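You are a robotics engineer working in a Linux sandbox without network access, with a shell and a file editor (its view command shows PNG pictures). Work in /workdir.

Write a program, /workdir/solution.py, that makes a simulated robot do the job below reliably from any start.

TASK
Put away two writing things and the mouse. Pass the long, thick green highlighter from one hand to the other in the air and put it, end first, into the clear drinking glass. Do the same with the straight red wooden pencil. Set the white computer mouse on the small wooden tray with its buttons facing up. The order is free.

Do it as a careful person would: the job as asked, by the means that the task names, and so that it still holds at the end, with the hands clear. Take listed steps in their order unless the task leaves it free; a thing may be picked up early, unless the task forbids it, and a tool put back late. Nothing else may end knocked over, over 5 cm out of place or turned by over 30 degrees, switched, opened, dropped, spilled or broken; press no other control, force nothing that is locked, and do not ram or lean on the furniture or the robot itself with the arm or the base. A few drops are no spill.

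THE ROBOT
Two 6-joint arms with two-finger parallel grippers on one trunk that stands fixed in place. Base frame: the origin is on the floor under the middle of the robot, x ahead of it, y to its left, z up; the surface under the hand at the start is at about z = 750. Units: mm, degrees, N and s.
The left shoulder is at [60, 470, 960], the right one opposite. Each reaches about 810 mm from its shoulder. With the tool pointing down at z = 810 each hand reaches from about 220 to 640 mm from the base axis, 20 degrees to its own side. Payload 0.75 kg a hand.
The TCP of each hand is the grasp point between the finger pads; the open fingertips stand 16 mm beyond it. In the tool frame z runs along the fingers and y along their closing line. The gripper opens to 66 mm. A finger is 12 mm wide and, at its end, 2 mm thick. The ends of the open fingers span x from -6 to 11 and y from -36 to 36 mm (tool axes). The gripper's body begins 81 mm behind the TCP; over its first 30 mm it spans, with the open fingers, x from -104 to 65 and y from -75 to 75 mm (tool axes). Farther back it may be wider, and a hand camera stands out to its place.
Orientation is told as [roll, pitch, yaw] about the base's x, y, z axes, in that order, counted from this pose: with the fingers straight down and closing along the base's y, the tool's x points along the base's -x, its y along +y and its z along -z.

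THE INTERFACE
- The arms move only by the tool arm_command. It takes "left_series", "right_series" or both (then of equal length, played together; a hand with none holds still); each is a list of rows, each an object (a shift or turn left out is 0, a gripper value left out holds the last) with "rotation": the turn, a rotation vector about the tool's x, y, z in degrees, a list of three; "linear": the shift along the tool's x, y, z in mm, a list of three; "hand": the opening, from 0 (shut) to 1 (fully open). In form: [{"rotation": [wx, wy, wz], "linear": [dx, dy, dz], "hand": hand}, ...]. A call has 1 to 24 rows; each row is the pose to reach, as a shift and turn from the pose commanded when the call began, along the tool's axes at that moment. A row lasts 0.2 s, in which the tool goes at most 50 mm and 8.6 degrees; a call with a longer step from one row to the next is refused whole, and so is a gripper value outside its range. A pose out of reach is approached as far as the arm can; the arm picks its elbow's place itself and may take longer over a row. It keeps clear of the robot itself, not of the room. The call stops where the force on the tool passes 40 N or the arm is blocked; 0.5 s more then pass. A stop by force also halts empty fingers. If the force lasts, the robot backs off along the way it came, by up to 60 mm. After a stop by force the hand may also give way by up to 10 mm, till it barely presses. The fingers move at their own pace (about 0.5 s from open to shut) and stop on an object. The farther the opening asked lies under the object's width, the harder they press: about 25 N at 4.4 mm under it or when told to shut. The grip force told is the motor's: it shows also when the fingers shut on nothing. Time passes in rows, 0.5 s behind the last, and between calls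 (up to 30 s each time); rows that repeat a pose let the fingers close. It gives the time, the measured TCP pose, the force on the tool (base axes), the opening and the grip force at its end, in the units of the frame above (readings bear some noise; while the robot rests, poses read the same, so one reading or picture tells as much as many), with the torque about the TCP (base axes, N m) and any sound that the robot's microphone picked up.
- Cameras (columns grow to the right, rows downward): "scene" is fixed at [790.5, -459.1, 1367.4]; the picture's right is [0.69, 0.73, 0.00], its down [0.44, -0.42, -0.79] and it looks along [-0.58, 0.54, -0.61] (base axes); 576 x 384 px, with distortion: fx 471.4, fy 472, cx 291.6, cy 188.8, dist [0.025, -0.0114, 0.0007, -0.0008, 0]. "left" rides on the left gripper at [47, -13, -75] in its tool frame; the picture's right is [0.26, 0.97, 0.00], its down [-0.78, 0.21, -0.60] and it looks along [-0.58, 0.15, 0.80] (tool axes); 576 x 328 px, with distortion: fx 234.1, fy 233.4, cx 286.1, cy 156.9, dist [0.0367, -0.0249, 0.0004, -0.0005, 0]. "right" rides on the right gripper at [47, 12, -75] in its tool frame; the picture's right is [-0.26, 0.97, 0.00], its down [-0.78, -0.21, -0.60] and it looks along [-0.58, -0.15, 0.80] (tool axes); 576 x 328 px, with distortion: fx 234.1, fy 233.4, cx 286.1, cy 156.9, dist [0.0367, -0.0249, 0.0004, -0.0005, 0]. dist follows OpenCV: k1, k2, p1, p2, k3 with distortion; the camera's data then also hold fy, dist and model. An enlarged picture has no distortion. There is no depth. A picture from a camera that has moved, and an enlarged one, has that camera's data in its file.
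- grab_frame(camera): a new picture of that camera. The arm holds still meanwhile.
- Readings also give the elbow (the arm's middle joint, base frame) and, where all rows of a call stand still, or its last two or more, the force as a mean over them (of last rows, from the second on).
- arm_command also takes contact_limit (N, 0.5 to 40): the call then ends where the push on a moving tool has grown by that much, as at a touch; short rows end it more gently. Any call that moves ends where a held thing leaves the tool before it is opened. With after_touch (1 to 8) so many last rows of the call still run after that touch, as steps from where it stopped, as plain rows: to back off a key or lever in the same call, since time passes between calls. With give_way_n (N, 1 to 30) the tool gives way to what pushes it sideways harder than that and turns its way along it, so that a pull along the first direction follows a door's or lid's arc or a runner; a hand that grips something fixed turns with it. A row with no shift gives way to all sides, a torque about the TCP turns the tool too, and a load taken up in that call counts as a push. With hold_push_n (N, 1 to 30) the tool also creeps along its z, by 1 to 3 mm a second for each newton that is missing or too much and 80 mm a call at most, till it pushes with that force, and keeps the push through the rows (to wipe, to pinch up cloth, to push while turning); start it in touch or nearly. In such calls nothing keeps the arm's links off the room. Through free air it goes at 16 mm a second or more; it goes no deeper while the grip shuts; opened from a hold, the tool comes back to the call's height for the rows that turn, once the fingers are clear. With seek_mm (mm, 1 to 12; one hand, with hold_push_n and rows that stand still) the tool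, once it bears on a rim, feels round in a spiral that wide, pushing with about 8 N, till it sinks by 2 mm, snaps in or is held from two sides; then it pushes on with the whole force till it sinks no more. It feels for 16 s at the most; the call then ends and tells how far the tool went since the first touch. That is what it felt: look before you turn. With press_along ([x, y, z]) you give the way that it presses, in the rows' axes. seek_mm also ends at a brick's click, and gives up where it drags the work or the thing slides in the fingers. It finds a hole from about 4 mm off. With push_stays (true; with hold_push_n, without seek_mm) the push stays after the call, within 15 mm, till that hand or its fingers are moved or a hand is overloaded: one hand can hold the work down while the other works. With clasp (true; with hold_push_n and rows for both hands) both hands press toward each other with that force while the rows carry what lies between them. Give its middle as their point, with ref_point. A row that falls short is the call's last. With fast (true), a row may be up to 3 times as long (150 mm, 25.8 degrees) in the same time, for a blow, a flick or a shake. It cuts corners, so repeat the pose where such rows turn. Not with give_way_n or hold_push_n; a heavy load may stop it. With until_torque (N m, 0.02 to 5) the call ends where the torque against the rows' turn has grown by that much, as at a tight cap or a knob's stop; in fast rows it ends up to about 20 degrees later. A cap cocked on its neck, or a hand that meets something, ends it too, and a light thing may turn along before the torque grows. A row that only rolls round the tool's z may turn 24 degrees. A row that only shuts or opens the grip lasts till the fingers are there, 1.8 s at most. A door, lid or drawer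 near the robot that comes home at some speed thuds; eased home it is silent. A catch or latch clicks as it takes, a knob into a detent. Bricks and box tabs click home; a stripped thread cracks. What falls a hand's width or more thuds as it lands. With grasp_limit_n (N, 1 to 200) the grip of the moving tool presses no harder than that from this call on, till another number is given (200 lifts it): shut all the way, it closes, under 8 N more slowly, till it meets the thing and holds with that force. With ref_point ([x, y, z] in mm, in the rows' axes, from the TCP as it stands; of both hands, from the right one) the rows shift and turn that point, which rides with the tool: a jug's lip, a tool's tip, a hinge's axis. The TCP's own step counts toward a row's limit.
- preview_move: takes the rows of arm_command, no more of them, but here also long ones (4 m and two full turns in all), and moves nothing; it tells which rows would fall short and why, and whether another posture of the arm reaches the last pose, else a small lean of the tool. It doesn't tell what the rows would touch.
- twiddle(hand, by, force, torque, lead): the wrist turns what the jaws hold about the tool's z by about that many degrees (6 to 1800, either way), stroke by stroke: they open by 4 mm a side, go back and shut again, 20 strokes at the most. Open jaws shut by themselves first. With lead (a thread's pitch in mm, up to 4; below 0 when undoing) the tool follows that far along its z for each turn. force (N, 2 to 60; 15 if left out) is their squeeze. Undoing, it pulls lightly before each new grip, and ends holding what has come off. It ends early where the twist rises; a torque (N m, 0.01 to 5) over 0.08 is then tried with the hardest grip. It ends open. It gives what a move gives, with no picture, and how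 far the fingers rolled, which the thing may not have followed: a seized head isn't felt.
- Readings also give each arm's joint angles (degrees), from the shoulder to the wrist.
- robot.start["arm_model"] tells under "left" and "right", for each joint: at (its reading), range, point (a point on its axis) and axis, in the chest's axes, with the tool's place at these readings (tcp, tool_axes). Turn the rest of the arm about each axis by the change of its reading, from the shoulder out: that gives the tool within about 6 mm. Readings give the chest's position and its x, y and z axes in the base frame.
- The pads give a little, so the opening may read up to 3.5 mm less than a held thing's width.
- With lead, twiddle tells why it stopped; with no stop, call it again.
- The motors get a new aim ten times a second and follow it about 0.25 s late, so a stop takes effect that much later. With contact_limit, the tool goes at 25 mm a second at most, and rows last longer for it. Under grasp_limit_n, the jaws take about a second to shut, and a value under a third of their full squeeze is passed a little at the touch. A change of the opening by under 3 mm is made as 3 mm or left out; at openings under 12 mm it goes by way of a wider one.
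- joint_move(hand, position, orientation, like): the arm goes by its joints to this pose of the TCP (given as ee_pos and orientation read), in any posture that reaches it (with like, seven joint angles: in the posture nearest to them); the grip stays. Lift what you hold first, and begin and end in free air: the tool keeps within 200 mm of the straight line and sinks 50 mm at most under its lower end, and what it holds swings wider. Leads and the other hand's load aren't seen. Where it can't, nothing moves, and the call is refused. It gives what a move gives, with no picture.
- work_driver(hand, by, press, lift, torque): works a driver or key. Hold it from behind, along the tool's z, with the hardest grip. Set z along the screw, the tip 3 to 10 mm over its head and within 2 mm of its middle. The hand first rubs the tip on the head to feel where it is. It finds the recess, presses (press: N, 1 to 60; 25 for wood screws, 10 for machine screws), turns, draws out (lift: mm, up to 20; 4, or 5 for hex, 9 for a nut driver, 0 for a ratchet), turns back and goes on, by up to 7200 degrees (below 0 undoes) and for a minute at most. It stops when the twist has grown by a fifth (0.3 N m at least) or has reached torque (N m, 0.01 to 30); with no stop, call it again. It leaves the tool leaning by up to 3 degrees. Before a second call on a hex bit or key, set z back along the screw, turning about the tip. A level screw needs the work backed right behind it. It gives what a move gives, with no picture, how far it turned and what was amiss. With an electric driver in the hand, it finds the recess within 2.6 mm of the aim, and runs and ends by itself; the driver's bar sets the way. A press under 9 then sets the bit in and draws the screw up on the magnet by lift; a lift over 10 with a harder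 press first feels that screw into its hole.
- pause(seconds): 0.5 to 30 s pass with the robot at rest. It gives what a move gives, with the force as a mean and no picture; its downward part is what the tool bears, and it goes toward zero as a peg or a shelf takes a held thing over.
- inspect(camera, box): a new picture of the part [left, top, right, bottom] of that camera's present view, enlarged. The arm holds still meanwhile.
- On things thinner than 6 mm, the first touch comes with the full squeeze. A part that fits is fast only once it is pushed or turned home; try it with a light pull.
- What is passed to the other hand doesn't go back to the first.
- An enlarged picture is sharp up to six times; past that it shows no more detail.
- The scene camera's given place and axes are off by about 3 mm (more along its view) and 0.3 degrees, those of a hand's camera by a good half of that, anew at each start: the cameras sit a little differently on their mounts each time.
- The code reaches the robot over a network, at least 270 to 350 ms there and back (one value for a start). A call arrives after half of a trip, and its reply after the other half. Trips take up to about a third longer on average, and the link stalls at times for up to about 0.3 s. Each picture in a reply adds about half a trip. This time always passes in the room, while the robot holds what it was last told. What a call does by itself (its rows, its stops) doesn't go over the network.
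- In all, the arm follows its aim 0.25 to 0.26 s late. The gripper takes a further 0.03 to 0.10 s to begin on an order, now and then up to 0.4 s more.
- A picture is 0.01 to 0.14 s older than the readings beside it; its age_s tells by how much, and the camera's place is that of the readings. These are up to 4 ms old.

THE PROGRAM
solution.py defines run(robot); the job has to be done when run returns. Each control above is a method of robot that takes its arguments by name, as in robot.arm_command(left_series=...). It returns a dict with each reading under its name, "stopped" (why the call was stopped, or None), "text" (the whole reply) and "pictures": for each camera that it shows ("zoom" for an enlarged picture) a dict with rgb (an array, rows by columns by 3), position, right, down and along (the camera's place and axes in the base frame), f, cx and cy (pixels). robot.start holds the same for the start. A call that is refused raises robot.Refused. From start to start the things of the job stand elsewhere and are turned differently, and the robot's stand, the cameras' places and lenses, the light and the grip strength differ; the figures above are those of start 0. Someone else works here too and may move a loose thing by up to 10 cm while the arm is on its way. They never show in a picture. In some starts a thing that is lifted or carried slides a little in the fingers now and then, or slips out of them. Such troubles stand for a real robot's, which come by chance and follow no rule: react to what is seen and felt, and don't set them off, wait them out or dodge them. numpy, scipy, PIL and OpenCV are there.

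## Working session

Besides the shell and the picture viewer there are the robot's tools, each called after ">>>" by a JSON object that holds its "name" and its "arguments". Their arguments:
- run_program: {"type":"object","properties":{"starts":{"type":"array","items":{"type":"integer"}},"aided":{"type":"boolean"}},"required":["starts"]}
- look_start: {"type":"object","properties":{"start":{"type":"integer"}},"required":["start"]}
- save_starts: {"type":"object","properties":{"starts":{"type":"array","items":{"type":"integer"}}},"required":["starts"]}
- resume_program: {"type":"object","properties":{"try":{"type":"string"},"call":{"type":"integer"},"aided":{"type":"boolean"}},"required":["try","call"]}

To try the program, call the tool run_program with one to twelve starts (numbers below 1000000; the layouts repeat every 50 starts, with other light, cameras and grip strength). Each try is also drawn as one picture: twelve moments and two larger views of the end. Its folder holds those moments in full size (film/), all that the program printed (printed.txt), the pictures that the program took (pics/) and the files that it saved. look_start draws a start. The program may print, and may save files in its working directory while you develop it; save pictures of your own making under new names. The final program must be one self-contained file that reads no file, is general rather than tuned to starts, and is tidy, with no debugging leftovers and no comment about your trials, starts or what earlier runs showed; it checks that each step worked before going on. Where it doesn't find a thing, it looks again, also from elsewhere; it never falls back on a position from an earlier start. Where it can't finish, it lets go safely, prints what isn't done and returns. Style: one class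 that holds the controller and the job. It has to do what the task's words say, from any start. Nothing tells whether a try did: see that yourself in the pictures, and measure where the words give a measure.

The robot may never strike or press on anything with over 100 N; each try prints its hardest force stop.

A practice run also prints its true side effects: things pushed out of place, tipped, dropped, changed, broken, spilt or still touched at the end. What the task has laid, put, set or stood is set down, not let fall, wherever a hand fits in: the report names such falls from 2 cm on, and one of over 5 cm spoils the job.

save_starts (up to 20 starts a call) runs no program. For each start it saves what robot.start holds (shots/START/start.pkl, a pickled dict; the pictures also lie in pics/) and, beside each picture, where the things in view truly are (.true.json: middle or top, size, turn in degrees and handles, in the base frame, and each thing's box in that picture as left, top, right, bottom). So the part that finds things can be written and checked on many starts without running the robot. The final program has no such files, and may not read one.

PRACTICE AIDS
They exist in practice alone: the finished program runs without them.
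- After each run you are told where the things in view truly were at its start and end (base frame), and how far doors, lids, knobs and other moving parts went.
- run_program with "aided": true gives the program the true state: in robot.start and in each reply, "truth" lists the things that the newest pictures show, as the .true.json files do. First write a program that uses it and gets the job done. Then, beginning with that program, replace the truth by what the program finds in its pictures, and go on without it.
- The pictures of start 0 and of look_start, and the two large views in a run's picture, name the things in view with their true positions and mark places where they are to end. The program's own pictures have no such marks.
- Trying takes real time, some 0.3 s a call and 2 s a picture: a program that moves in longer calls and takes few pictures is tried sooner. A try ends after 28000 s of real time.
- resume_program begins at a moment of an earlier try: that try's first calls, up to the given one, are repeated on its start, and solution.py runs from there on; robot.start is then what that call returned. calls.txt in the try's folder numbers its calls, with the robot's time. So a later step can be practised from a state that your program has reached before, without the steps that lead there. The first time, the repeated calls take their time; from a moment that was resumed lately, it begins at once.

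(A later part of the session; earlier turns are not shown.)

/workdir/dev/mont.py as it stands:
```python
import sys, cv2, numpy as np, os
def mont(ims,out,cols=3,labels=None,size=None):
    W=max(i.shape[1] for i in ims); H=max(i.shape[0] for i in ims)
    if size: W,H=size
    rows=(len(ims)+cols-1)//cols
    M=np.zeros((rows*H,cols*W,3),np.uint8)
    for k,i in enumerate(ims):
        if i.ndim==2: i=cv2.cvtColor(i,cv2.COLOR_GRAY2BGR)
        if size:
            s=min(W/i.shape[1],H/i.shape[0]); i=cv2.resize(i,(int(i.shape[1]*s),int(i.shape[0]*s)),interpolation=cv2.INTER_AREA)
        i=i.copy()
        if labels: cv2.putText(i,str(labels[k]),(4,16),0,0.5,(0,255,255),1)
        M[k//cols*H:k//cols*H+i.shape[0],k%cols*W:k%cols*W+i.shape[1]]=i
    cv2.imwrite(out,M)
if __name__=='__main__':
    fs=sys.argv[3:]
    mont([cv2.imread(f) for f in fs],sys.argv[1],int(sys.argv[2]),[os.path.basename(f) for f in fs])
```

>>> {"name": "run_program", "arguments": {"starts": [171,170,210,300,301,302,305,306,308,309,312,313]}}

```text
start 171: the program ran to its end; ended at 491 s after 239 calls; force stops 0; side effects: none; picture: runs/029_start171/film.png
truly, at the start (base frame, mm): highlighter middle [375.0, 181.0, 758.0], turned 96.0 degrees; drinking glass middle [486.0, 5.0, 796.0], turned -12.0 degrees; pencil middle [316.0, 203.0, 754.0], turned -101.0 degrees; computer mouse middle [291.0, -14.0, 761.0], turned 13.0 degrees; wooden tray middle [460.0, -198.0, 756.0], turned -42.0 degrees; menu mouse button middle [297.0, 21.0, 761.0], slid to -0.0 (shut 0.0, open 1.0); main mouse button middle [271.0, 15.0, 761.0], slid to -0.0 (shut 0.0, open 1.0); patch lead plug middle [531.0, 257.0, 755.0], turned -11.0 degrees; cassette middle [565.0, 150.0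, 756.0], turned -87.0 degrees; recorder stop key middle [605.0, 276.0, 806.0], slid to -0.0 (shut 0.0, open 3.0); sponge middle [590.0, -250.0, 766.0]; recorder forward key middle [605.0, 303.0, 806.0], slid to -0.0 (shut 0.0, open 3.0); recorder rewind key middle [605.0, 330.0, 806.0], slid to -0.0 (shut 0.0, open 3.0); recorder play key middle [605.0, 357.0, 806.0], slid to -0.0 (shut 0.0, open 3.0); patch lead middle [543.0, 379.0, 753.0]; recorder record key middle [605.0, 384.0, 806.0], slid to -0.0 (shut 0.0, open 3.0)
truly, at the end (base frame, mm): highlighter middle [471.0, 6.0, 819.0], turned -1.0 degrees; drinking glass middle [486.0, 5.0, 796.0], turned -12.0 degrees; pencil middle [464.0, -5.0, 831.0], turned 3.0 degrees; computer mouse middle [459.0, -198.0, 768.0], turned 49.0 degrees; wooden tray middle [458.0, -199.0, 756.0], turned -42.0 degrees; main mouse button middle [425.0, -187.0, 770.0], slid to -0.0 (shut 0.0, open 1.0); scroll wheel middle [437.0, -180.0, 771.0], turned to -0.0 degrees (shut 0.0, open 360.0)
truly, parts that move: menu mouse button slides from 0 (shut) to 1 (open) mm: -0 at the start, -0 to -0 on the way, -0 at the end; main mouse button slides from 0 (shut) to 1 (open) mm: -0 at the start, -0 to -0 on the way, -0 at the end; recorder stop key slides from 0 (shut) to 3 (open) mm: -0 at the start, -0 to -0 on the way, -0 at the end; recorder forward key slides from 0 (shut) to 3 (open) mm: -0 at the start, -0 to -0 on the way, -0 at the end; recorder rewind key slides from 0 (shut) to 3 (open) mm: -0 at the start, -0 to -0 on the way, -0 at the end; recorder play key slides from 0 (shut) to 3 (open) mm: -0 at the start, -0 to -0 on the way, -0 at the end; recorder record key slides from 0 (shut) to 3 (open) mm: -0 at the start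, -0 to -0 on the way, -0 at the end; scroll wheel turns from 0 (shut) to 360 (open) degrees: -0 at the start, -0 to -0 on the way, -0 at the end
the highlighter is not where it was expected
All three things are put away.

start 170: the program ran to its end; ended at 445 s after 233 calls; force stops 0; side effects: none; picture: runs/029_start170/film.png
truly, at the start (base frame, mm): highlighter middle [447.0, 237.0, 758.0], turned -27.0 degrees; drinking glass middle [471.0, -56.0, 796.0], turned 110.0 degrees; pencil middle [277.0, 283.0, 754.0], turned 104.0 degrees; computer mouse middle [361.0, -5.0, 761.0], turned 0.0 degrees; wooden tray middle [394.0, -281.0, 756.0], turned -160.0 degrees; scroll wheel middle [361.0, 23.0, 763.0], turned to -0.0 degrees (shut 0.0, open 360.0); main mouse button middle [347.0, 28.0, 761.0], slid to -0.0 (shut 0.0, open 1.0); menu mouse button middle [374.0, 28.0, 761.0], slid to -0.0 (shut 0.0, open 1.0); patch lead plug middle [531.0, 257.0, 755.0], turned -11.0 degrees; recorder stop key middle [605.0, 276.0, 806.0], slid to -0.0 (shut 0.0, open 3.0); recorder forward key middle [605.0, 303.0, 806.0], slid to -0.0 (shut 0.0, open 3.0); recorder rewind key middle [605.0, 330.0, 806.0], slid to -0.0 (shut 0.0, open 3.0); cassette middle [565.0, 150.0, 756.0], turned -87.0 degrees; recorder play key middle [605.0, 357.0, 806.0], slid to -0.0 (shut 0.0, open 3.0); recorder record key middle [605.0, 384.0, 806.0], slid to -0.0 (shut 0.0, open 3.0); patch lead middle [543.0, 379.0, 753.0]
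truly, at the end (base frame, mm): highlighter middle [480.0, -69.0, 820.0], turned -60.0 degrees; drinking glass middle [471.0, -56.0, 796.0], turned 110.0 degrees; pencil middle [445.0, -52.0, 832.0], turned -39.0 degrees; computer mouse middle [394.0, -281.0, 768.0], turned -70.0 degrees; wooden tray middle [394.0, -281.0, 756.0], turned -160.0 degrees; menu mouse button middle [430.0, -283.0, 770.0], slid to -0.0 (shut 0.0, open 1.0); main mouse button middle [421.0, -258.0, 769.0], slid to -0.0 (shut 0.0, open 1.0); patch lead plug middle [531.0, 257.0, 755.0], turned -11.0 degrees
truly, parts that move: scroll wheel turns from 0 (shut) to 360 (open) degrees: -0 at the start, -0 to -0 on the way, -0 at the end; main mouse button slides from 0 (shut) to 1 (open) mm: -0 at the start, -0 to -0 on the way, -0 at the end; menu mouse button slides from 0 (shut) to 1 (open) mm: -0 at the start, -0 to -0 on the way, -0 at the end; recorder stop key slides from 0 (shut) to 3 (open) mm: -0 at the start, -0 to -0 on the way, -0 at the end; recorder forward key slides from 0 (shut) to 3 (open) mm: -0 at the start, -0 to -0 on the way, -0 at the end; recorder rewind key slides from 0 (shut) to 3 (open) mm: -0 at the start, -0 to -0 on the way, -0 at the end; recorder play key slides from 0 (shut) to 3 (open) mm: -0 at the start, -0 to -0 on the way, -0 at the end; recorder record key slides from 0 (shut) to 3 (open) mm: -0 at the start, -0 to -0 on the way, -0 at the end
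All three things are put away.

start 210: the program ran to its end; ended at 509 s after 255 calls; force stops 0; side effects: none; picture: runs/029_start210/film.png
truly, at the start (base frame, mm): highlighter middle [520.0, 218.0, 758.0], turned 113.0 degrees; drinking glass middle [569.0, -147.0, 796.0], turned 179.0 degrees; pencil middle [355.0, 113.0, 754.0], turned -149.0 degrees; computer mouse middle [441.0, -30.0, 761.0], turned -72.0 degrees; wooden tray middle [456.0, -230.0, 756.0], turned -79.0 degrees; main mouse button middle [468.0, -7.0, 761.0], slid to -0.0 (shut 0.0, open 1.0); menu mouse button middle [476.0, -33.0, 761.0], slid to -0.0 (shut 0.0, open 1.0); patch lead plug middle [581.0, 207.0, 755.0], turned -11.0 degrees; cassette middle [615.0, 100.0, 756.0], turned -87.0 degrees; recorder stop key middle [655.0, 226.0, 806.0], slid to -0.0 (shut 0.0, open 3.0); recorder forward key middle [655.0, 253.0, 806.0], slid to -0.0 (shut 0.0, open 3.0); recorder rewind key middle [655.0, 280.0, 806.0], slid to -0.0 (shut 0.0, open 3.0); recorder play key middle [655.0, 307.0, 806.0], slid to -0.0 (shut 0.0, open 3.0); patch lead middle [593.0, 329.0, 753.0]; sponge middle [640.0, -300.0, 766.0]
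truly, at the end (base frame, mm): highlighter middle [555.0, -139.0, 819.0], turned -22.0 degrees; drinking glass middle [569.0, -147.0, 796.0], turned 179.0 degrees; pencil middle [545.0, -148.0, 831.0], turned -20.0 degrees; computer mouse middle [455.0, -232.0, 768.0], turned 10.0 degrees; wooden tray middle [456.0, -231.0, 756.0], turned -79.0 degrees; main mouse button middle [436.0, -202.0, 768.0], slid to -0.0 (shut 0.0, open 1.0); scroll wheel middle [450.0, -204.0, 771.0], turned to -0.0 degrees (shut 0.0, open 360.0); menu mouse button middle [463.0, -197.0, 770.0], slid to -0.0 (shut 0.0, open 1.0)
truly, parts that move: main mouse button slides from 0 (shut) to 1 (open) mm: -0 at the start, -0 to -0 on the way, -0 at the end; menu mouse button slides from 0 (shut) to 1 (open) mm: -0 at the start, -0 to -0 on the way, -0 at the end; recorder stop key slides from 0 (shut) to 3 (open) mm: -0 at the start, -0 to -0 on the way, -0 at the end; recorder forward key slides from 0 (shut) to 3 (open) mm: -0 at the start, -0 to -0 on the way, -0 at the end; recorder rewind key slides from 0 (shut) to 3 (open) mm: -0 at the start, -0 to -0 on the way, -0 at the end; recorder play key slides from 0 (shut) to 3 (open) mm: -0 at the start, -0 to -0 on the way, -0 at the end; scroll wheel turns from 0 (shut) to 360 (open) degrees: -0 at the start, -0 to -0 on the way, -0 at the end; recorder record key slides from 0 (shut) to 3 (open) mm: -0 at the start, -0 to -0 on the way, -0 at the end
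the pencil is not where it was expected
All three things are put away.

start 300: the program ran to its end; ended at 474 s after 229 calls; force stops 0; side effects: none; picture: runs/029_start300/film.png
truly, at the start (base frame, mm): highlighter middle [488.0, 143.0, 758.0], turned -95.0 degrees; drinking glass middle [486.0, 5.0, 796.0], turned -67.0 degrees; pencil middle [346.0, 182.0, 754.0], turned 11.0 degrees; computer mouse middle [313.0, 28.0, 761.0], turned 44.0 degrees; wooden tray middle [390.0, -161.0, 756.0], turned 4.0 degrees; menu mouse button middle [300.0, 61.0, 761.0], slid to -0.0 (shut 0.0, open 1.0); scroll wheel middle [293.0, 48.0, 763.0], turned to -0.0 degrees (shut 0.0, open 360.0); main mouse button middle [281.0, 42.0, 761.0], slid to -0.0 (shut 0.0, open 1.0); cassette middle [565.0, 200.0, 756.0], turned -87.0 degrees; sponge middle [590.0, -200.0, 766.0]; patch lead plug middle [531.0, 307.0, 755.0], turned -11.0 degrees; recorder stop key middle [605.0, 326.0, 806.0], slid to -0.0 (shut 0.0, open 3.0); recorder forward key middle [605.0, 353.0, 806.0], slid to -0.0 (shut 0.0, open 3.0); recorder rewind key middle [605.0, 380.0, 806.0], slid to -0.0 (shut 0.0, open 3.0); recorder play key middle [605.0, 407.0, 806.0], slid to -0.0 (shut 0.0, open 3.0)
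truly, at the end (base frame, mm): highlighter middle [471.0, 5.0, 819.0], turned -180.0 degrees; drinking glass middle [486.0, 5.0, 796.0], turned -67.0 degrees; pencil middle [463.0, -7.0, 833.0], turned -178.0 degrees; computer mouse middle [390.0, -162.0, 768.0], turned -86.0 degrees; wooden tray middle [390.0, -162.0, 756.0], turned 4.0 degrees; patch lead middle [543.0, 429.0, 753.0]; recorder record key middle [605.0, 434.0, 806.0], slid to -0.0 (shut 0.0, open 3.0); recorder play key middle [605.0, 407.0, 806.0], slid to -0.0 (shut 0.0, open 3.0); recorder rewind key middle [605.0, 380.0, 806.0], slid to -0.0 (shut 0.0, open 3.0); recorder forward key middle [605.0, 353.0, 806.0], slid to -0.0 (shut 0.0, open 3.0); patch lead plug middle [531.0, 307.0, 755.0], turned -11.0 degrees; recorder stop key middle [605.0, 326.0, 806.0], slid to -0.0 (shut 0.0, open 3.0); menu mouse button middle [424.0, -172.0, 770.0], slid to -0.0 (shut 0.0, open 1.0)
truly, parts that move: menu mouse button slides from 0 (shut) to 1 (open) mm: -0 at the start, -0 to -0 on the way, -0 at the end; scroll wheel turns from 0 (shut) to 360 (open) degrees: -0 at the start, -0 to -0 on the way, -0 at the end; main mouse button slides from 0 (shut) to 1 (open) mm: -0 at the start, -0 to -0 on the way, -0 at the end; recorder stop key slides from 0 (shut) to 3 (open) mm: -0 at the start, -0 to -0 on the way, -0 at the end; recorder forward key slides from 0 (shut) to 3 (open) mm: -0 at the start, -0 to -0 on the way, -0 at the end; recorder rewind key slides from 0 (shut) to 3 (open) mm: -0 at the start, -0 to -0 on the way, -0 at the end; recorder play key slides from 0 (shut) to 3 (open) mm: -0 at the start, -0 to -0 on the way, -0 at the end; recorder record key slides from 0 (shut) to 3 (open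) mm: -0 at the start, -0 to -0 on the way, -0 at the end
All three things are put away.

start 301: the program ran to its end; ended at 572 s after 286 calls; force stops 0; side effects: none; picture: runs/029_start301/film.png
truly, at the start (base frame, mm): highlighter middle [346.0, 266.0, 758.0], turned 4.0 degrees; drinking glass middle [393.0, -76.0, 796.0], turned 66.0 degrees; pencil middle [377.0, 142.0, 754.0], turned -174.0 degrees; computer mouse middle [386.0, 39.0, 761.0], turned -112.0 degrees; wooden tray middle [368.0, -214.0, 756.0], turned 155.0 degrees; menu mouse button middle [411.0, 14.0, 761.0], slid to -0.0 (shut 0.0, open 1.0); main mouse button middle [421.0, 39.0, 761.0], slid to -0.0 (shut 0.0, open 1.0); cassette middle [565.0, 200.0, 756.0], turned -87.0 degrees; patch lead plug middle [531.0, 307.0, 755.0], turned -11.0 degrees; recorder stop key middle [605.0, 326.0, 806.0], slid to -0.0 (shut 0.0, open 3.0); recorder forward key middle [605.0, 353.0, 806.0], slid to -0.0 (shut 0.0, open 3.0); sponge middle [590.0, -200.0, 766.0]
truly, at the end (base frame, mm): highlighter middle [387.0, -70.0, 816.0], turned 158.0 degrees; drinking glass middle [393.0, -76.0, 796.0], turned 66.0 degrees; pencil middle [410.0, -93.0, 831.0], turned 155.0 degrees; computer mouse middle [370.0, -211.0, 768.0], turned -116.0 degrees; wooden tray middle [370.0, -210.0, 756.0], turned 155.0 degrees; menu mouse button middle [394.0, -237.0, 770.0], slid to -0.0 (shut 0.0, open 1.0); scroll wheel middle [395.0, -223.0, 772.0], turned to 0.0 degrees (shut 0.0, open 360.0); main mouse button middle [405.0, -214.0, 770.0], slid to -0.0 (shut 0.0, open 1.0)
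truly, parts that move: menu mouse button slides from 0 (shut) to 1 (open) mm: -0 at the start, -0 to -0 on the way, -0 at the end; main mouse button slides from 0 (shut) to 1 (open) mm: -0 at the start, -0 to -0 on the way, -0 at the end; recorder stop key slides from 0 (shut) to 3 (open) mm: -0 at the start, -0 to -0 on the way, -0 at the end; recorder forward key slides from 0 (shut) to 3 (open) mm: -0 at the start, -0 to -0 on the way, -0 at the end; recorder record key slides from 0 (shut) to 3 (open) mm: -0 at the start, -0 to -0 on the way, -0 at the end; recorder play key slides from 0 (shut) to 3 (open) mm: -0 at the start, -0 to -0 on the way, -0 at the end; recorder rewind key slides from 0 (shut) to 3 (open) mm: -0 at the start, -0 to -0 on the way, -0 at the end; scroll wheel turns from 0 (shut) to 360 (open) degrees: -0 at the start, -0 to -0 on the way, 0 at the end
the mouse has left the left hand
the highlighter is not where it was expected
All three things are put away.

start 302: the program ran to its end; ended at 489 s after 251 calls; force stops 0; side effects: none; picture: runs/029_start302/film.png
truly, at the start (base frame, mm): highlighter middle [402.0, 285.0, 758.0], turned 62.0 degrees; drinking glass middle [498.0, -43.0, 796.0], turned 159.0 degrees; pencil middle [331.0, 182.0, 754.0], turned -4.0 degrees; computer mouse middle [455.0, 87.0, 761.0], turned 85.0 degrees; wooden tray middle [341.0, -195.0, 756.0], turned -131.0 degrees; menu mouse button middle [424.0, 103.0, 761.0], slid to -0.0 (shut 0.0, open 1.0); main mouse button middle [421.0, 77.0, 761.0], slid to -0.0 (shut 0.0, open 1.0); patch lead plug middle [531.0, 307.0, 755.0], turned -11.0 degrees; recorder stop key middle [605.0, 326.0, 806.0], slid to -0.0 (shut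 0.0, open 3.0); recorder forward key middle [605.0, 353.0, 806.0], slid to -0.0 (shut 0.0, open 3.0); cassette middle [565.0, 200.0, 756.0], turned -87.0 degrees; recorder rewind key middle [605.0, 380.0, 806.0], slid to -0.0 (shut 0.0, open 3.0); recorder play key middle [605.0, 407.0, 806.0], slid to -0.0 (shut 0.0, open 3.0); recorder record key middle [605.0, 434.0, 806.0], slid to -0.0 (shut 0.0, open 3.0); patch lead middle [543.0, 429.0, 753.0]
truly, at the end (base frame, mm): highlighter middle [493.0, -37.0, 816.0], turned 111.0 degrees; drinking glass middle [498.0, -43.0, 796.0], turned 159.0 degrees; pencil middle [508.0, -67.0, 833.0], turned -90.0 degrees; computer mouse middle [341.0, -196.0, 768.0], turned 140.0 degrees; wooden tray middle [340.0, -196.0, 756.0], turned -131.0 degrees; main mouse button middle [330.0, -229.0, 769.0], slid to -0.0 (shut 0.0, open 1.0); scroll wheel middle [322.0, -217.0, 771.0], turned to -0.0 degrees (shut 0.0, open 360.0); menu mouse button middle [309.0, -212.0, 770.0], slid to -0.0 (shut 0.0, open 1.0); patch lead middle [543.0, 429.0, 753.0]; recorder play key middle [605.0, 407.0, 806.0], slid to -0.0 (shut 0.0, open 3.0); recorder rewind key middle [605.0, 380.0, 806.0], slid to -0.0 (shut 0.0, open 3.0); recorder forward key middle [605.0, 353.0, 806.0], slid to -0.0 (shut 0.0, open 3.0); patch lead plug middle [531.0, 307.0, 755.0], turned -11.0 degrees; recorder stop key middle [605.0, 326.0, 806.0], slid to -0.0 (shut 0.0, open 3.0)
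truly, parts that move: menu mouse button slides from 0 (shut) to 1 (open) mm: -0 at the start, -0 to -0 on the way, -0 at the end; main mouse button slides from 0 (shut) to 1 (open) mm: -0 at the start, -0 to -0 on the way, -0 at the end; recorder stop key slides from 0 (shut) to 3 (open) mm: -0 at the start, -0 to -0 on the way, -0 at the end; recorder forward key slides from 0 (shut) to 3 (open) mm: -0 at the start, -0 to -0 on the way, -0 at the end; recorder rewind key slides from 0 (shut) to 3 (open) mm: -0 at the start, -0 to -0 on the way, -0 at the end; recorder play key slides from 0 (shut) to 3 (open) mm: -0 at the start, -0 to -0 on the way, -0 at the end; recorder record key slides from 0 (shut) to 3 (open) mm: -0 at the start, -0 to -0 on the way, -0 at the end; scroll wheel turns from 0 (shut) to 360 (open) degrees: -0 at the start, -0 to -0 on the way, -0 at the end
All three things are put away.

start 305: the program ran to its end; ended at 426 s after 218 calls; force stops 0; side effects: none; picture: runs/029_start305/film.png
truly, at the start (base frame, mm): highlighter middle [448.0, 79.0, 758.0], turned -137.0 degrees; drinking glass middle [506.0, -60.0, 796.0], turned -67.0 degrees; pencil middle [311.0, 240.0, 754.0], turned 116.0 degrees; computer mouse middle [350.0, -16.0, 761.0], turned 3.0 degrees; wooden tray middle [438.0, -267.0, 756.0], turned 4.0 degrees; main mouse button middle [335.0, 16.0, 761.0], slid to -0.0 (shut 0.0, open 1.0); menu mouse button middle [362.0, 17.0, 761.0], slid to -0.0 (shut 0.0, open 1.0); cassette middle [565.0, 150.0, 756.0], turned -87.0 degrees; patch lead plug middle [531.0, 257.0, 755.0], turned -11.0 degrees
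truly, at the end (base frame, mm): highlighter middle [492.0, -51.0, 819.0], turned -177.0 degrees; drinking glass middle [506.0, -60.0, 796.0], turned -67.0 degrees; pencil middle [483.0, -64.0, 831.0], turned -7.0 degrees; computer mouse middle [438.0, -268.0, 768.0], turned -86.0 degrees; wooden tray middle [439.0, -267.0, 756.0], turned 4.0 degrees; menu mouse button middle [472.0, -279.0, 769.0], slid to -0.0 (shut 0.0, open 1.0); patch lead plug middle [547.0, 498.0, 755.0], turned -171.0 degrees; patch lead middle [543.0, 379.0, 753.0]; recorder record key middle [605.0, 384.0, 806.0], slid to -0.0 (shut 0.0, open 3.0); main mouse button middle [470.0, -252.0, 769.0], slid to -0.0 (shut 0.0, open 1.0); recorder play key middle [605.0, 357.0, 806.0], slid to -0.0 (shut 0.0, open 3.0); recorder rewind key middle [605.0, 330.0, 806.0], slid to -0.0 (shut 0.0, open 3.0); usb stick middle [571.0, 583.0, 754.0], turned -70.0 degrees; recorder forward key middle [605.0, 303.0, 806.0], slid to -0.0 (shut 0.0, open 3.0); patch lead plug middle [531.0, 257.0, 755.0], turned -11.0 degrees
truly, parts that move: main mouse button slides from 0 (shut) to 1 (open) mm: -0 at the start, -0 to -0 on the way, -0 at the end; menu mouse button slides from 0 (shut) to 1 (open) mm: -0 at the start, -0 to -0 on the way, -0 at the end; recorder record key slides from 0 (shut) to 3 (open) mm: -0 at the start, -0 to -0 on the way, -0 at the end; recorder play key slides from 0 (shut) to 3 (open) mm: -0 at the start, -0 to -0 on the way, -0 at the end; recorder rewind key slides from 0 (shut) to 3 (open) mm: -0 at the start, -0 to -0 on the way, -0 at the end; recorder forward key slides from 0 (shut) to 3 (open) mm: -0 at the start, -0 to -0 on the way, -0 at the end; scroll wheel turns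 from 0 (shut) to 360 (open) degrees: -0 at the start, -0 to -0 on the way, -0 at the end; recorder stop key slides from 0 (shut) to 3 (open) mm: -0 at the start, -0 to -0 on the way, -0 at the end
All three things are put away.

start 306: the program ran to its end; ended at 452 s after 223 calls; force stops 0; side effects: none; picture: runs/029_start306/film.png
truly, at the start (base frame, mm): highlighter middle [500.0, 137.0, 758.0], turned -81.0 degrees; drinking glass middle [531.0, -4.0, 796.0], turned 138.0 degrees; pencil middle [377.0, 206.0, 754.0], turned -156.0 degrees; computer mouse middle [367.0, -9.0, 761.0], turned 89.0 degrees; wooden tray middle [432.0, -125.0, 756.0], turned -176.0 degrees; menu mouse button middle [334.0, 5.0, 761.0], slid to -0.0 (shut 0.0, open 1.0); main mouse button middle [334.0, -22.0, 761.0], slid to -0.0 (shut 0.0, open 1.0); patch lead plug middle [581.0, 257.0, 755.0], turned -11.0 degrees; cassette middle [615.0, 150.0, 756.0], turned -87.0 degrees; recorder stop key middle [655.0, 276.0, 806.0], slid to -0.0 (shut 0.0, open 3.0); recorder forward key middle [655.0, 303.0, 806.0], slid to -0.0 (shut 0.0, open 3.0); recorder rewind key middle [655.0, 330.0, 806.0], slid to -0.0 (shut 0.0, open 3.0); recorder play key middle [655.0, 357.0, 806.0], slid to -0.0 (shut 0.0, open 3.0); patch lead middle [593.0, 379.0, 753.0]; recorder record key middle [655.0, 384.0, 806.0], slid to -0.0 (shut 0.0, open 3.0); recorder lid middle [727.0, 330.0, 808.0], turned to -0.0 degrees (shut 0.0, open 95.0)
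truly, at the end (base frame, mm): highlighter middle [516.0, -5.0, 819.0], turned -179.0 degrees; drinking glass middle [531.0, -4.0, 796.0], turned 138.0 degrees; pencil middle [511.0, -20.0, 833.0], turned -164.0 degrees; computer mouse middle [432.0, -125.0, 768.0], turned -85.0 degrees; wooden tray middle [433.0, -125.0, 756.0], turned -176.0 degrees
truly, parts that move: menu mouse button slides from 0 (shut) to 1 (open) mm: -0 at the start, -0 to -0 on the way, -0 at the end; main mouse button slides from 0 (shut) to 1 (open) mm: -0 at the start, -0 to -0 on the way, -0 at the end; recorder stop key slides from 0 (shut) to 3 (open) mm: -0 at the start, -0 to -0 on the way, -0 at the end; recorder forward key slides from 0 (shut) to 3 (open) mm: -0 at the start, -0 to -0 on the way, -0 at the end; recorder rewind key slides from 0 (shut) to 3 (open) mm: -0 at the start, -0 to -0 on the way, -0 at the end; recorder play key slides from 0 (shut) to 3 (open) mm: -0 at the start, -0 to -0 on the way, -0 at the end; recorder record key slides from 0 (shut) to 3 (open) mm: -0 at the start, -0 to -0 on the way, -0 at the end; recorder lid turns from 0 (shut) to 95 (open) degrees: -0 at the start, -0 to -0 on the way, -0 at the end
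All three things are put away.

start 308: the program ran to its end; ended at 454 s after 212 calls; force stops 0; side effects: none; picture: runs/029_start308/film.png
truly, at the start (base frame, mm): highlighter middle [478.0, 310.0, 758.0], turned -71.0 degrees; drinking glass middle [493.0, -2.0, 796.0], turned -71.0 degrees; pencil middle [356.0, 202.0, 754.0], turned 129.0 degrees; computer mouse middle [372.0, -62.0, 761.0], turned -167.0 degrees; wooden tray middle [301.0, -220.0, 756.0], turned -34.0 degrees; menu mouse button middle [367.0, -97.0, 761.0], slid to -0.0 (shut 0.0, open 1.0); scroll wheel middle [379.0, -89.0, 763.0], turned to -0.0 degrees (shut 0.0, open 360.0); main mouse button middle [393.0, -91.0, 761.0], slid to -0.0 (shut 0.0, open 1.0); sponge middle [590.0, -200.0, 766.0]
truly, at the end (base frame, mm): highlighter middle [479.0, -2.0, 819.0], turned -177.0 degrees; drinking glass middle [493.0, -2.0, 796.0], turned -71.0 degrees; pencil middle [470.0, -16.0, 833.0], turned -4.0 degrees; computer mouse middle [300.0, -220.0, 768.0], turned 56.0 degrees; wooden tray middle [300.0, -221.0, 756.0], turned -34.0 degrees; main mouse button middle [266.0, -212.0, 770.0], slid to -0.0 (shut 0.0, open 1.0); patch lead middle [543.0, 429.0, 753.0]; recorder record key middle [605.0, 434.0, 806.0], slid to -0.0 (shut 0.0, open 3.0); menu mouse button middle [281.0, -190.0, 769.0], slid to -0.0 (shut 0.0, open 1.0); patch lead plug middle [547.0, 548.0, 755.0], turned -171.0 degrees; recorder play key middle [605.0, 407.0, 806.0], slid to -0.0 (shut 0.0, open 3.0); recorder rewind key middle [605.0, 380.0, 806.0], slid to -0.0 (shut 0.0, open 3.0); recorder forward key middle [605.0, 353.0, 806.0], slid to -0.0 (shut 0.0, open 3.0); patch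 lead plug middle [531.0, 307.0, 755.0], turned -11.0 degrees; recorder stop key middle [605.0, 326.0, 806.0], slid to -0.0 (shut 0.0, open 3.0)
truly, parts that move: menu mouse button slides from 0 (shut) to 1 (open) mm: -0 at the start, -0 to -0 on the way, -0 at the end; scroll wheel turns from 0 (shut) to 360 (open) degrees: -0 at the start, -0 to -0 on the way, -0 at the end; main mouse button slides from 0 (shut) to 1 (open) mm: -0 at the start, -0 to -0 on the way, -0 at the end; recorder record key slides from 0 (shut) to 3 (open) mm: -0 at the start, -0 to -0 on the way, -0 at the end; recorder play key slides from 0 (shut) to 3 (open) mm: -0 at the start, -0 to -0 on the way, -0 at the end; recorder rewind key slides from 0 (shut) to 3 (open) mm: -0 at the start, -0 to -0 on the way, -0 at the end; recorder forward key slides from 0 (shut) to 3 (open) mm: -0 at the start, -0 to -0 on the way, -0 at the end; recorder stop key slides from 0 (shut) to 3 (open) mm: -0 at the start, -0 to -0 on the way, -0 at the end
All three things are put away.

start 309: the program ran to its end; ended at 435 s after 225 calls; force stops 0; side effects: none; picture: runs/029_start309/film.png
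truly, at the start (base frame, mm): highlighter middle [524.0, 177.0, 758.0], turned 84.0 degrees; drinking glass middle [535.0, -292.0, 796.0], turned 106.0 degrees; pencil middle [441.0, 143.0, 754.0], turned 111.0 degrees; computer mouse middle [512.0, -103.0, 761.0], turned 121.0 degrees; wooden tray middle [396.0, -250.0, 756.0], turned 56.0 degrees; main mouse button middle [491.0, -131.0, 761.0], slid to -0.0 (shut 0.0, open 1.0); scroll wheel middle [488.0, -117.0, 763.0], turned to -0.0 degrees (shut 0.0, open 360.0); menu mouse button middle [477.0, -108.0, 761.0], slid to -0.0 (shut 0.0, open 1.0); sponge middle [640.0, -300.0, 766.0]; patch lead plug middle [581.0, 207.0, 755.0], turned -11.0 degrees
truly, at the end (base frame, mm): highlighter middle [527.0, -281.0, 819.0], turned 121.0 degrees; drinking glass middle [535.0, -292.0, 796.0], turned 106.0 degrees; pencil middle [544.0, -315.0, 831.0], turned 88.0 degrees; computer mouse middle [397.0, -251.0, 768.0], turned 146.0 degrees; wooden tray middle [396.0, -251.0, 756.0], turned 56.0 degrees; main mouse button middle [389.0, -285.0, 770.0], slid to -0.0 (shut 0.0, open 1.0); scroll wheel middle [381.0, -274.0, 771.0], turned to -0.0 degrees (shut 0.0, open 360.0); menu mouse button middle [367.0, -271.0, 769.0], slid to -0.0 (shut 0.0, open 1.0)
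truly, parts that move: main mouse button slides from 0 (shut) to 1 (open) mm: -0 at the start, -0 to -0 on the way, -0 at the end; scroll wheel turns from 0 (shut) to 360 (open) degrees: -0 at the start, -0 to -0 on the way, -0 at the end; menu mouse button slides from 0 (shut) to 1 (open) mm: -0 at the start, -0 to -0 on the way, -0 at the end; recorder stop key slides from 0 (shut) to 3 (open) mm: -0 at the start, -0 to -0 on the way, -0 at the end; recorder forward key slides from 0 (shut) to 3 (open) mm: -0 at the start, -0 to -0 on the way, -0 at the end; recorder rewind key slides from 0 (shut) to 3 (open) mm: -0 at the start, -0 to -0 on the way, -0 at the end; recorder play key slides from 0 (shut) to 3 (open) mm: -0 at the start, -0 to -0 on the way, -0 at the end; recorder record key slides from 0 (shut) to 3 (open) mm: -0 at the start, -0 to -0 on the way, -0 at the end
All three things are put away.

start 312: the program ran to its end; ended at 461 s after 229 calls; force stops 0; side effects: none; picture: runs/029_start312/film.png
truly, at the start (base frame, mm): highlighter middle [430.0, 281.0, 758.0], turned -139.0 degrees; drinking glass middle [480.0, -209.0, 796.0], turned -68.0 degrees; pencil middle [344.0, 122.0, 754.0], turned -88.0 degrees; computer mouse middle [371.0, -37.0, 761.0], turned 134.0 degrees; wooden tray middle [328.0, -231.0, 756.0], turned -113.0 degrees; main mouse button middle [357.0, -69.0, 761.0], slid to -0.0 (shut 0.0, open 1.0); scroll wheel middle [351.0, -57.0, 763.0], turned to -0.0 degrees (shut 0.0, open 360.0); menu mouse button middle [338.0, -50.0, 761.0], slid to -0.0 (shut 0.0, open 1.0); patch lead plug middle [531.0, 257.0, 755.0], turned -11.0 degrees; cassette middle [565.0, 150.0, 756.0], turned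 -87.0 degrees; sponge middle [590.0, -250.0, 766.0]; recorder stop key middle [605.0, 276.0, 806.0], slid to -0.0 (shut 0.0, open 3.0); recorder forward key middle [605.0, 303.0, 806.0], slid to -0.0 (shut 0.0, open 3.0); recorder rewind key middle [605.0, 330.0, 806.0], slid to -0.0 (shut 0.0, open 3.0); recorder play key middle [605.0, 357.0, 806.0], slid to -0.0 (shut 0.0, open 3.0); patch lead middle [543.0, 379.0, 753.0]
truly, at the end (base frame, mm): highlighter middle [467.0, -203.0, 819.0], turned 151.0 degrees; drinking glass middle [480.0, -209.0, 796.0], turned -68.0 degrees; pencil middle [494.0, -229.0, 832.0], turned -74.0 degrees; computer mouse middle [329.0, -232.0, 769.0], turned 158.0 degrees; wooden tray middle [328.0, -233.0, 756.0], turned -113.0 degrees; main mouse button middle [329.0, -267.0, 769.0], slid to -0.0 (shut 0.0, open 1.0); scroll wheel middle [319.0, -258.0, 771.0], turned to -0.0 degrees (shut 0.0, open 360.0); menu mouse button middle [305.0, -257.0, 769.0], slid to -0.0 (shut 0.0, open 1.0); patch lead middle [543.0, 379.0, 753.0]
truly, parts that move: main mouse button slides from 0 (shut) to 1 (open) mm: -0 at the start, -0 to -0 on the way, -0 at the end; scroll wheel turns from 0 (shut) to 360 (open) degrees: -0 at the start, -0 to -0 on the way, -0 at the end; menu mouse button slides from 0 (shut) to 1 (open) mm: -0 at the start, -0 to -0 on the way, -0 at the end; recorder stop key slides from 0 (shut) to 3 (open) mm: -0 at the start, -0 to -0 on the way, -0 at the end; recorder forward key slides from 0 (shut) to 3 (open) mm: -0 at the start, -0 to -0 on the way, -0 at the end; recorder rewind key slides from 0 (shut) to 3 (open) mm: -0 at the start, -0 to -0 on the way, -0 at the end; recorder play key slides from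 0 (shut) to 3 (open) mm: -0 at the start, -0 to -0 on the way, -0 at the end; recorder record key slides from 0 (shut) to 3 (open) mm: -0 at the start, -0 to -0 on the way, -0 at the end
All three things are put away.

start 313: the program ran to its end; ended at 517 s after 262 calls; force stops 0; side effects: none; picture: runs/029_start313/film.png
truly, at the start (base frame, mm): highlighter middle [472.0, 371.0, 758.0], turned 120.0 degrees; drinking glass middle [483.0, -3.0, 796.0], turned 147.0 degrees; pencil middle [340.0, 243.0, 754.0], turned 170.0 degrees; computer mouse middle [343.0, 113.0, 761.0], turned -127.0 degrees; wooden tray middle [339.0, -128.0, 756.0], turned 43.0 degrees; menu mouse button middle [361.0, 83.0, 761.0], slid to -0.0 (shut 0.0, open 1.0); scroll wheel middle [365.0, 96.0, 763.0], turned to -0.0 degrees (shut 0.0, open 360.0); main mouse button middle [377.0, 104.0, 761.0], slid to -0.0 (shut 0.0, open 1.0); sponge middle [590.0, -200.0, 766.0]; cassette middle [565.0, 200.0, 756.0], turned -87.0 degrees; recorder stop key middle [605.0, 326.0, 806.0], slid to -0.0 (shut 0.0, open 3.0); recorder forward key middle [605.0, 353.0, 806.0], slid to -0.0 (shut 0.0, open 3.0); patch lead plug middle [531.0, 307.0, 755.0], turned -11.0 degrees; recorder rewind key middle [605.0, 380.0, 806.0], slid to -0.0 (shut 0.0, open 3.0); recorder play key middle [605.0, 407.0, 806.0], slid to -0.0 (shut 0.0, open 3.0); recorder record key middle [605.0, 434.0, 806.0], slid to -0.0 (shut 0.0, open 3.0)
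truly, at the end (base frame, mm): highlighter middle [467.0, -1.0, 819.0], turned 0.0 degrees; drinking glass middle [483.0, -3.0, 796.0], turned 147.0 degrees; pencil middle [506.0, 1.0, 831.0], turned -150.0 degrees; computer mouse middle [339.0, -129.0, 768.0], turned -48.0 degrees; wooden tray middle [339.0, -128.0, 756.0], turned 43.0 degrees; patch lead middle [543.0, 429.0, 753.0]; recorder record key middle [605.0, 434.0, 806.0], slid to -0.0 (shut 0.0, open 3.0); recorder play key middle [605.0, 407.0, 806.0], slid to -0.0 (shut 0.0, open 3.0); patch lead plug middle [547.0, 548.0, 755.0], turned -171.0 degrees; recorder rewind key middle [605.0, 380.0, 806.0], slid to -0.0 (shut 0.0, open 3.0); recorder forward key middle [605.0, 353.0, 806.0], slid to -0.0 (shut 0.0, open 3.0); patch lead plug middle [531.0, 307.0, 755.0], turned -11.0 degrees; recorder stop key middle [605.0, 326.0, 806.0], slid to -0.0 (shut 0.0, open 3.0)
truly, parts that move: menu mouse button slides from 0 (shut) to 1 (open) mm: -0 at the start, -0 to -0 on the way, -0 at the end; scroll wheel turns from 0 (shut) to 360 (open) degrees: -0 at the start, -0 to -0 on the way, -0 at the end; main mouse button slides from 0 (shut) to 1 (open) mm: -0 at the start, -0 to -0 on the way, -0 at the end; recorder stop key slides from 0 (shut) to 3 (open) mm: -0 at the start, -0 to -0 on the way, -0 at the end; recorder forward key slides from 0 (shut) to 3 (open) mm: -0 at the start, -0 to -0 on the way, -0 at the end; recorder rewind key slides from 0 (shut) to 3 (open) mm: -0 at the start, -0 to -0 on the way, -0 at the end; recorder play key slides from 0 (shut) to 3 (open) mm: -0 at the start, -0 to -0 on the way, -0 at the end; recorder record key slides from 0 (shut) to 3 (open) mm: -0 at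 the start, -0 to -0 on the way, -0 at the end
All three things are put away.
```

```bash
cd /workdir && python3 dev/s.py 029 2>&1 | cut -c1-220 | head -60; cat dev/drop_pen.py
```

```text
== 029_start170
== 029_start171
[84 179s]   !! verify [] the highlighter is not where it was expected
[91 189s]   adopt highlighter scene True  [372.  128.  758.5] sup 0.99 (array([372.3, 126.7, 758.5]), [-0.12, 0.99, -0.0])
[102 213s] slide left [369.8 148.6 763.5] miss [3.4 0.5 4.2] [-0.4 -0.2 -0.4] q [ 46  36  96  -1  49 -39] w 31.7 F [-14.7, 16.8, 13.2] cpu 0.0
== 029_start210
[100 205s] slide left [514.5 239.6 763.5] miss [2.  0.  4.5] [-0.4 -0.6  0.2] q [ 27  46  76   1  59 -41] w 31.5 F [-22.4, 13.1, 12.9] cpu 0.0
[152 310s] slide right [ 508.6 -108.3  889.5] miss [-2.6  0.1 -4.5] [0.3 0.3 0.1] q [ 56  50  67 -65  77 112] w 30.6 F [7.5, 9.8, -8.2] cpu 0.0
[188 369s]   adopt pencil scene False HOME [-3.9 -0.   0. ] sup 0.67
[189 369s]   adopt pencil left False HOME [-3.9 -0.   0. ] sup 0.54
[189 369s]   !! verify [] the pencil is not where it was expected
[244 482s] slide right [ 542.8 -154.5  916.9] miss [-0.1  2.4  9.2] [-0.5 -1.   0. ] q [ 44  29  90 -64  42  87] w 6.5 F [1.3, 3.7, 12.0] cpu 0.0
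[247 487s]   adopt pencil left False HOME [ 597.2 -148.   835.2] sup 0.00
== 029_start300
[215 439s] slid penc [-2.2  0.2 -4.2] -1 deg
[221 449s]   adopt pencil left False HOME [515.1   2.5 835.2] sup 0.00
== 029_start301
[63 134s] STOP stopped in row 8 (left hand): the held thing left the tool; the commanded pose is now the measured one
[63 134s]   !! send ['left'] the mouse has left the left hand
[65 139s] slide left [376.5  41.5 861.7] miss [ 1.8 -4.3 14.8] [ 1.1 -1.3 -0. ] q [57 35 75 -8 60 35] w 12.0 F [1.0, 1.1, -8.8] cpu 0.0
[93 192s] DONE set_aside ['mouse'] cpu 1
[138 279s]   !! verify [] the highlighter is not where it was expected
[144 286s]   adopt highlighter scene True  [398.  200.  758.5] sup 1.00 (array([395.7, 200.1, 758.5]), [1.0, -0.03, 0.0])
== 029_start302
[74 160s] DONE set_aside ['mouse'] cpu 0
== 029_start305
[210 403s]   adopt pencil left False HOME [532.6 -57.8 835.2] sup 0.00
== 029_start306
[133 280s] slid high [-1.6  0.1  1.4] 7 deg
[176 360s] slid penc [-1.   0.1  2.9] -5 deg
== 029_start308
[204 429s]   adopt pencil left False HOME [518.9  -5.3 835.2] sup 0.00
== 029_start309
[149 289s]   adopt highlighter left False HOME [ 535.4 -296.6  818.8] sup 0.00
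[173 335s] slid penc [-0.3  0.  -0.1] -4 deg
[177 342s] slid penc [4.  0.1 3. ] -3 deg
== 029_start312
== 029_start313
[67 145s] DONE set_aside ['mouse'] cpu 0
[122 244s] slide left [459.8 392.5 763.5] miss [5.2 0.3 4.2] [-0.6 -0.6  0. ] q [ 10  31 106   3  42 -48] w 31.0 F [-6.1, 1.8, 11.1] cpu 0.0

# deliberate drops of a pen at one of several stages
def run(robot):
    _S.tap=_Tap(robot); job=DeskTidier(_S.tap)
    rng=np.random.default_rng(int(abs(robot.start['left_ee_pos'][0])*10)+SEED)
    stages={n:rng.choice(STAGES) for n in PENS}
    def drop(name,why):
        hand=job.holder(name); stages[name]=None
        _say('NOTE drop',name,why,job.spot(name)); job.grip(hand,45); job.grip(hand,0); job.check_grips()
    verify=job.verify
    def v(names,cams):
        n=names[0]
        if n in PENS and job.holder(n):
            if stages[n]=='meet' and cams[-1]=='scene' and len(names)==1: drop(n,'meet')
            if stages[n]=='near' and len(cams)==2 and cams[1]==job.holder(n) and n not in job.takers: drop(n,'near')
            if stages[n]=='passed' and n in job.takers and len(names)==1 and len(cams)==2: drop(n,'passed')
            if stages[n]=='over' and len(names)==2: drop(n,'over')
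        return verify(names,cams)
    job.verify=v
    follow=job.follow
    def f(hand,path):
        n=job.load(hand)
        if n in PENS and stages[n]=='way' and n in job.takers and len(path)>6:
            k=int(len(path)*rng.uniform(.3,.85)); follow(hand,path[:k]); drop(n,'way')
        return follow(hand,path)
    job.follow=f
    try:
        job.work()
    except Exception:
        _say(traceback.format_exc()); print(traceback.format_exc()[-600:])
    pickle.dump(_S.tap.log,open('log.pkl','wb'))
SEED=1; STAGES=['meet','near','passed','way','way','over']
```

```bash
cd /workdir && awk -F'[][ ]' '$2>=172 && $2<=200' runs/029_start210/dbg.txt | cut -c1-190; R=runs/029_start210; python3 dev/mont.py dev/a.png 3 $(ls $R/fit_18[0-9]* $R/fit_19[0-4]* | head -9)
```

```text
[172 347s] slide left [352.4 109.7 788. ] miss [0.5 0.1 0.6] [-0.1  0.1 -0. ] q [51 36 91  1 55 81] w 21.7 F [0.7, -0.8, -8.2] cpu 0.0
[173 347s]   see left sur 0 penc 0.92[-0.1 -0.2 -0. ]
[178 357s] slide left [352.6 109.6 771. ] miss [ 0.  -0.  -0.4] [0. 0. 0.] q [51 38 91  1 52 82] w 21.7 F [-10.0, 11.7, 2.3] cpu 0.0
[179 357s]   see left sur 0 penc 0.71[-0.1 -0.3 -0.1]
[180 359s] slide left [352.8 109.4 763.5] miss [ 0.4 -0.5  3.9] [ 0.1 -0.3  0.1] q [51 39 91  0 52 82] w 20.6 F [-13.4, 17.6, 12.6] cpu 0.0
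[182 363s] grip left 0 -> 6.1 33.0
[182 363s]   attach pencil left [-22.   -0.   13.9] [-1.0, 0.0, 0.0]
[184 365s]   see left sur 0 penc 0.58 REJ
[186 367s]   see left sur 0 penc 0.60 REJ
[188 369s]   adopt pencil scene False HOME [-3.9 -0.   0. ] sup 0.67 
[189 369s]   adopt pencil left False HOME [-3.9 -0.   0. ] sup 0.54 
[189 369s]   !! verify [] the pencil is not where it was expected
[189 369s]   !! pick ['pencil', 'left'] the pencil is not where it was expected
[189 369s] DONE recover ['pencil'] cpu 0
[190 369s]   see scene sur 1 glas 1.00[ 0.  0. -0.] high 0.84[-0.  0. -0.] mous 0.99[-0.   0.1 -0. ] tray 1.00[-0.  0. -0.]
[190 369s] DONE find ['glass'] cpu 0
[190 369s] DONE plan_meeting ['pencil'] cpu 2
[191 377s] grip right 66.0 -> 65.6 0.1
[193 386s] travel left [485.9  15.8 924.8] miss [ 1.2 -0.5 -1.5] [0.  0.  0.2] q [ 54  35  76 -41  38 -29] w 6.1 F [-12.1, 14.5, 0.6] cpu 0.1
[194 386s]   see left sur 0 penc 0.54 REJ
[195 386s]   see scene sur 1 glas 0.98[-0. -0.  0.] high 0.87[-0. -0. -0.] mous 0.99[-0.  0. -0.] penc 0.72[-1.5 -1.8  0.1] tray 0.98[-0.  0. -0.]
[195 386s]      held penc [-24.1  -0.5  13.3] ang 178.7 
[198 399s] travel right [ 477.9 -119.9  940.6] miss [ 2.2  1.2 -1.3] [-0.6  0.1 -0.3] q [ 20  36  79  69  73 122] w 65.6 F [-16.0, -6.0, 0.5] cpu 0.1
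[199 399s]   see right sur 0 glas 1.00[ 0.3  0.1 -0.1] penc 0.74[-0.6 -1.1 -0.9]
[199 399s]      held penc [-25.3  -0.5  12.1] ang 179.6 
[200 399s]   see left sur 1 penc 0.52 REJ
```

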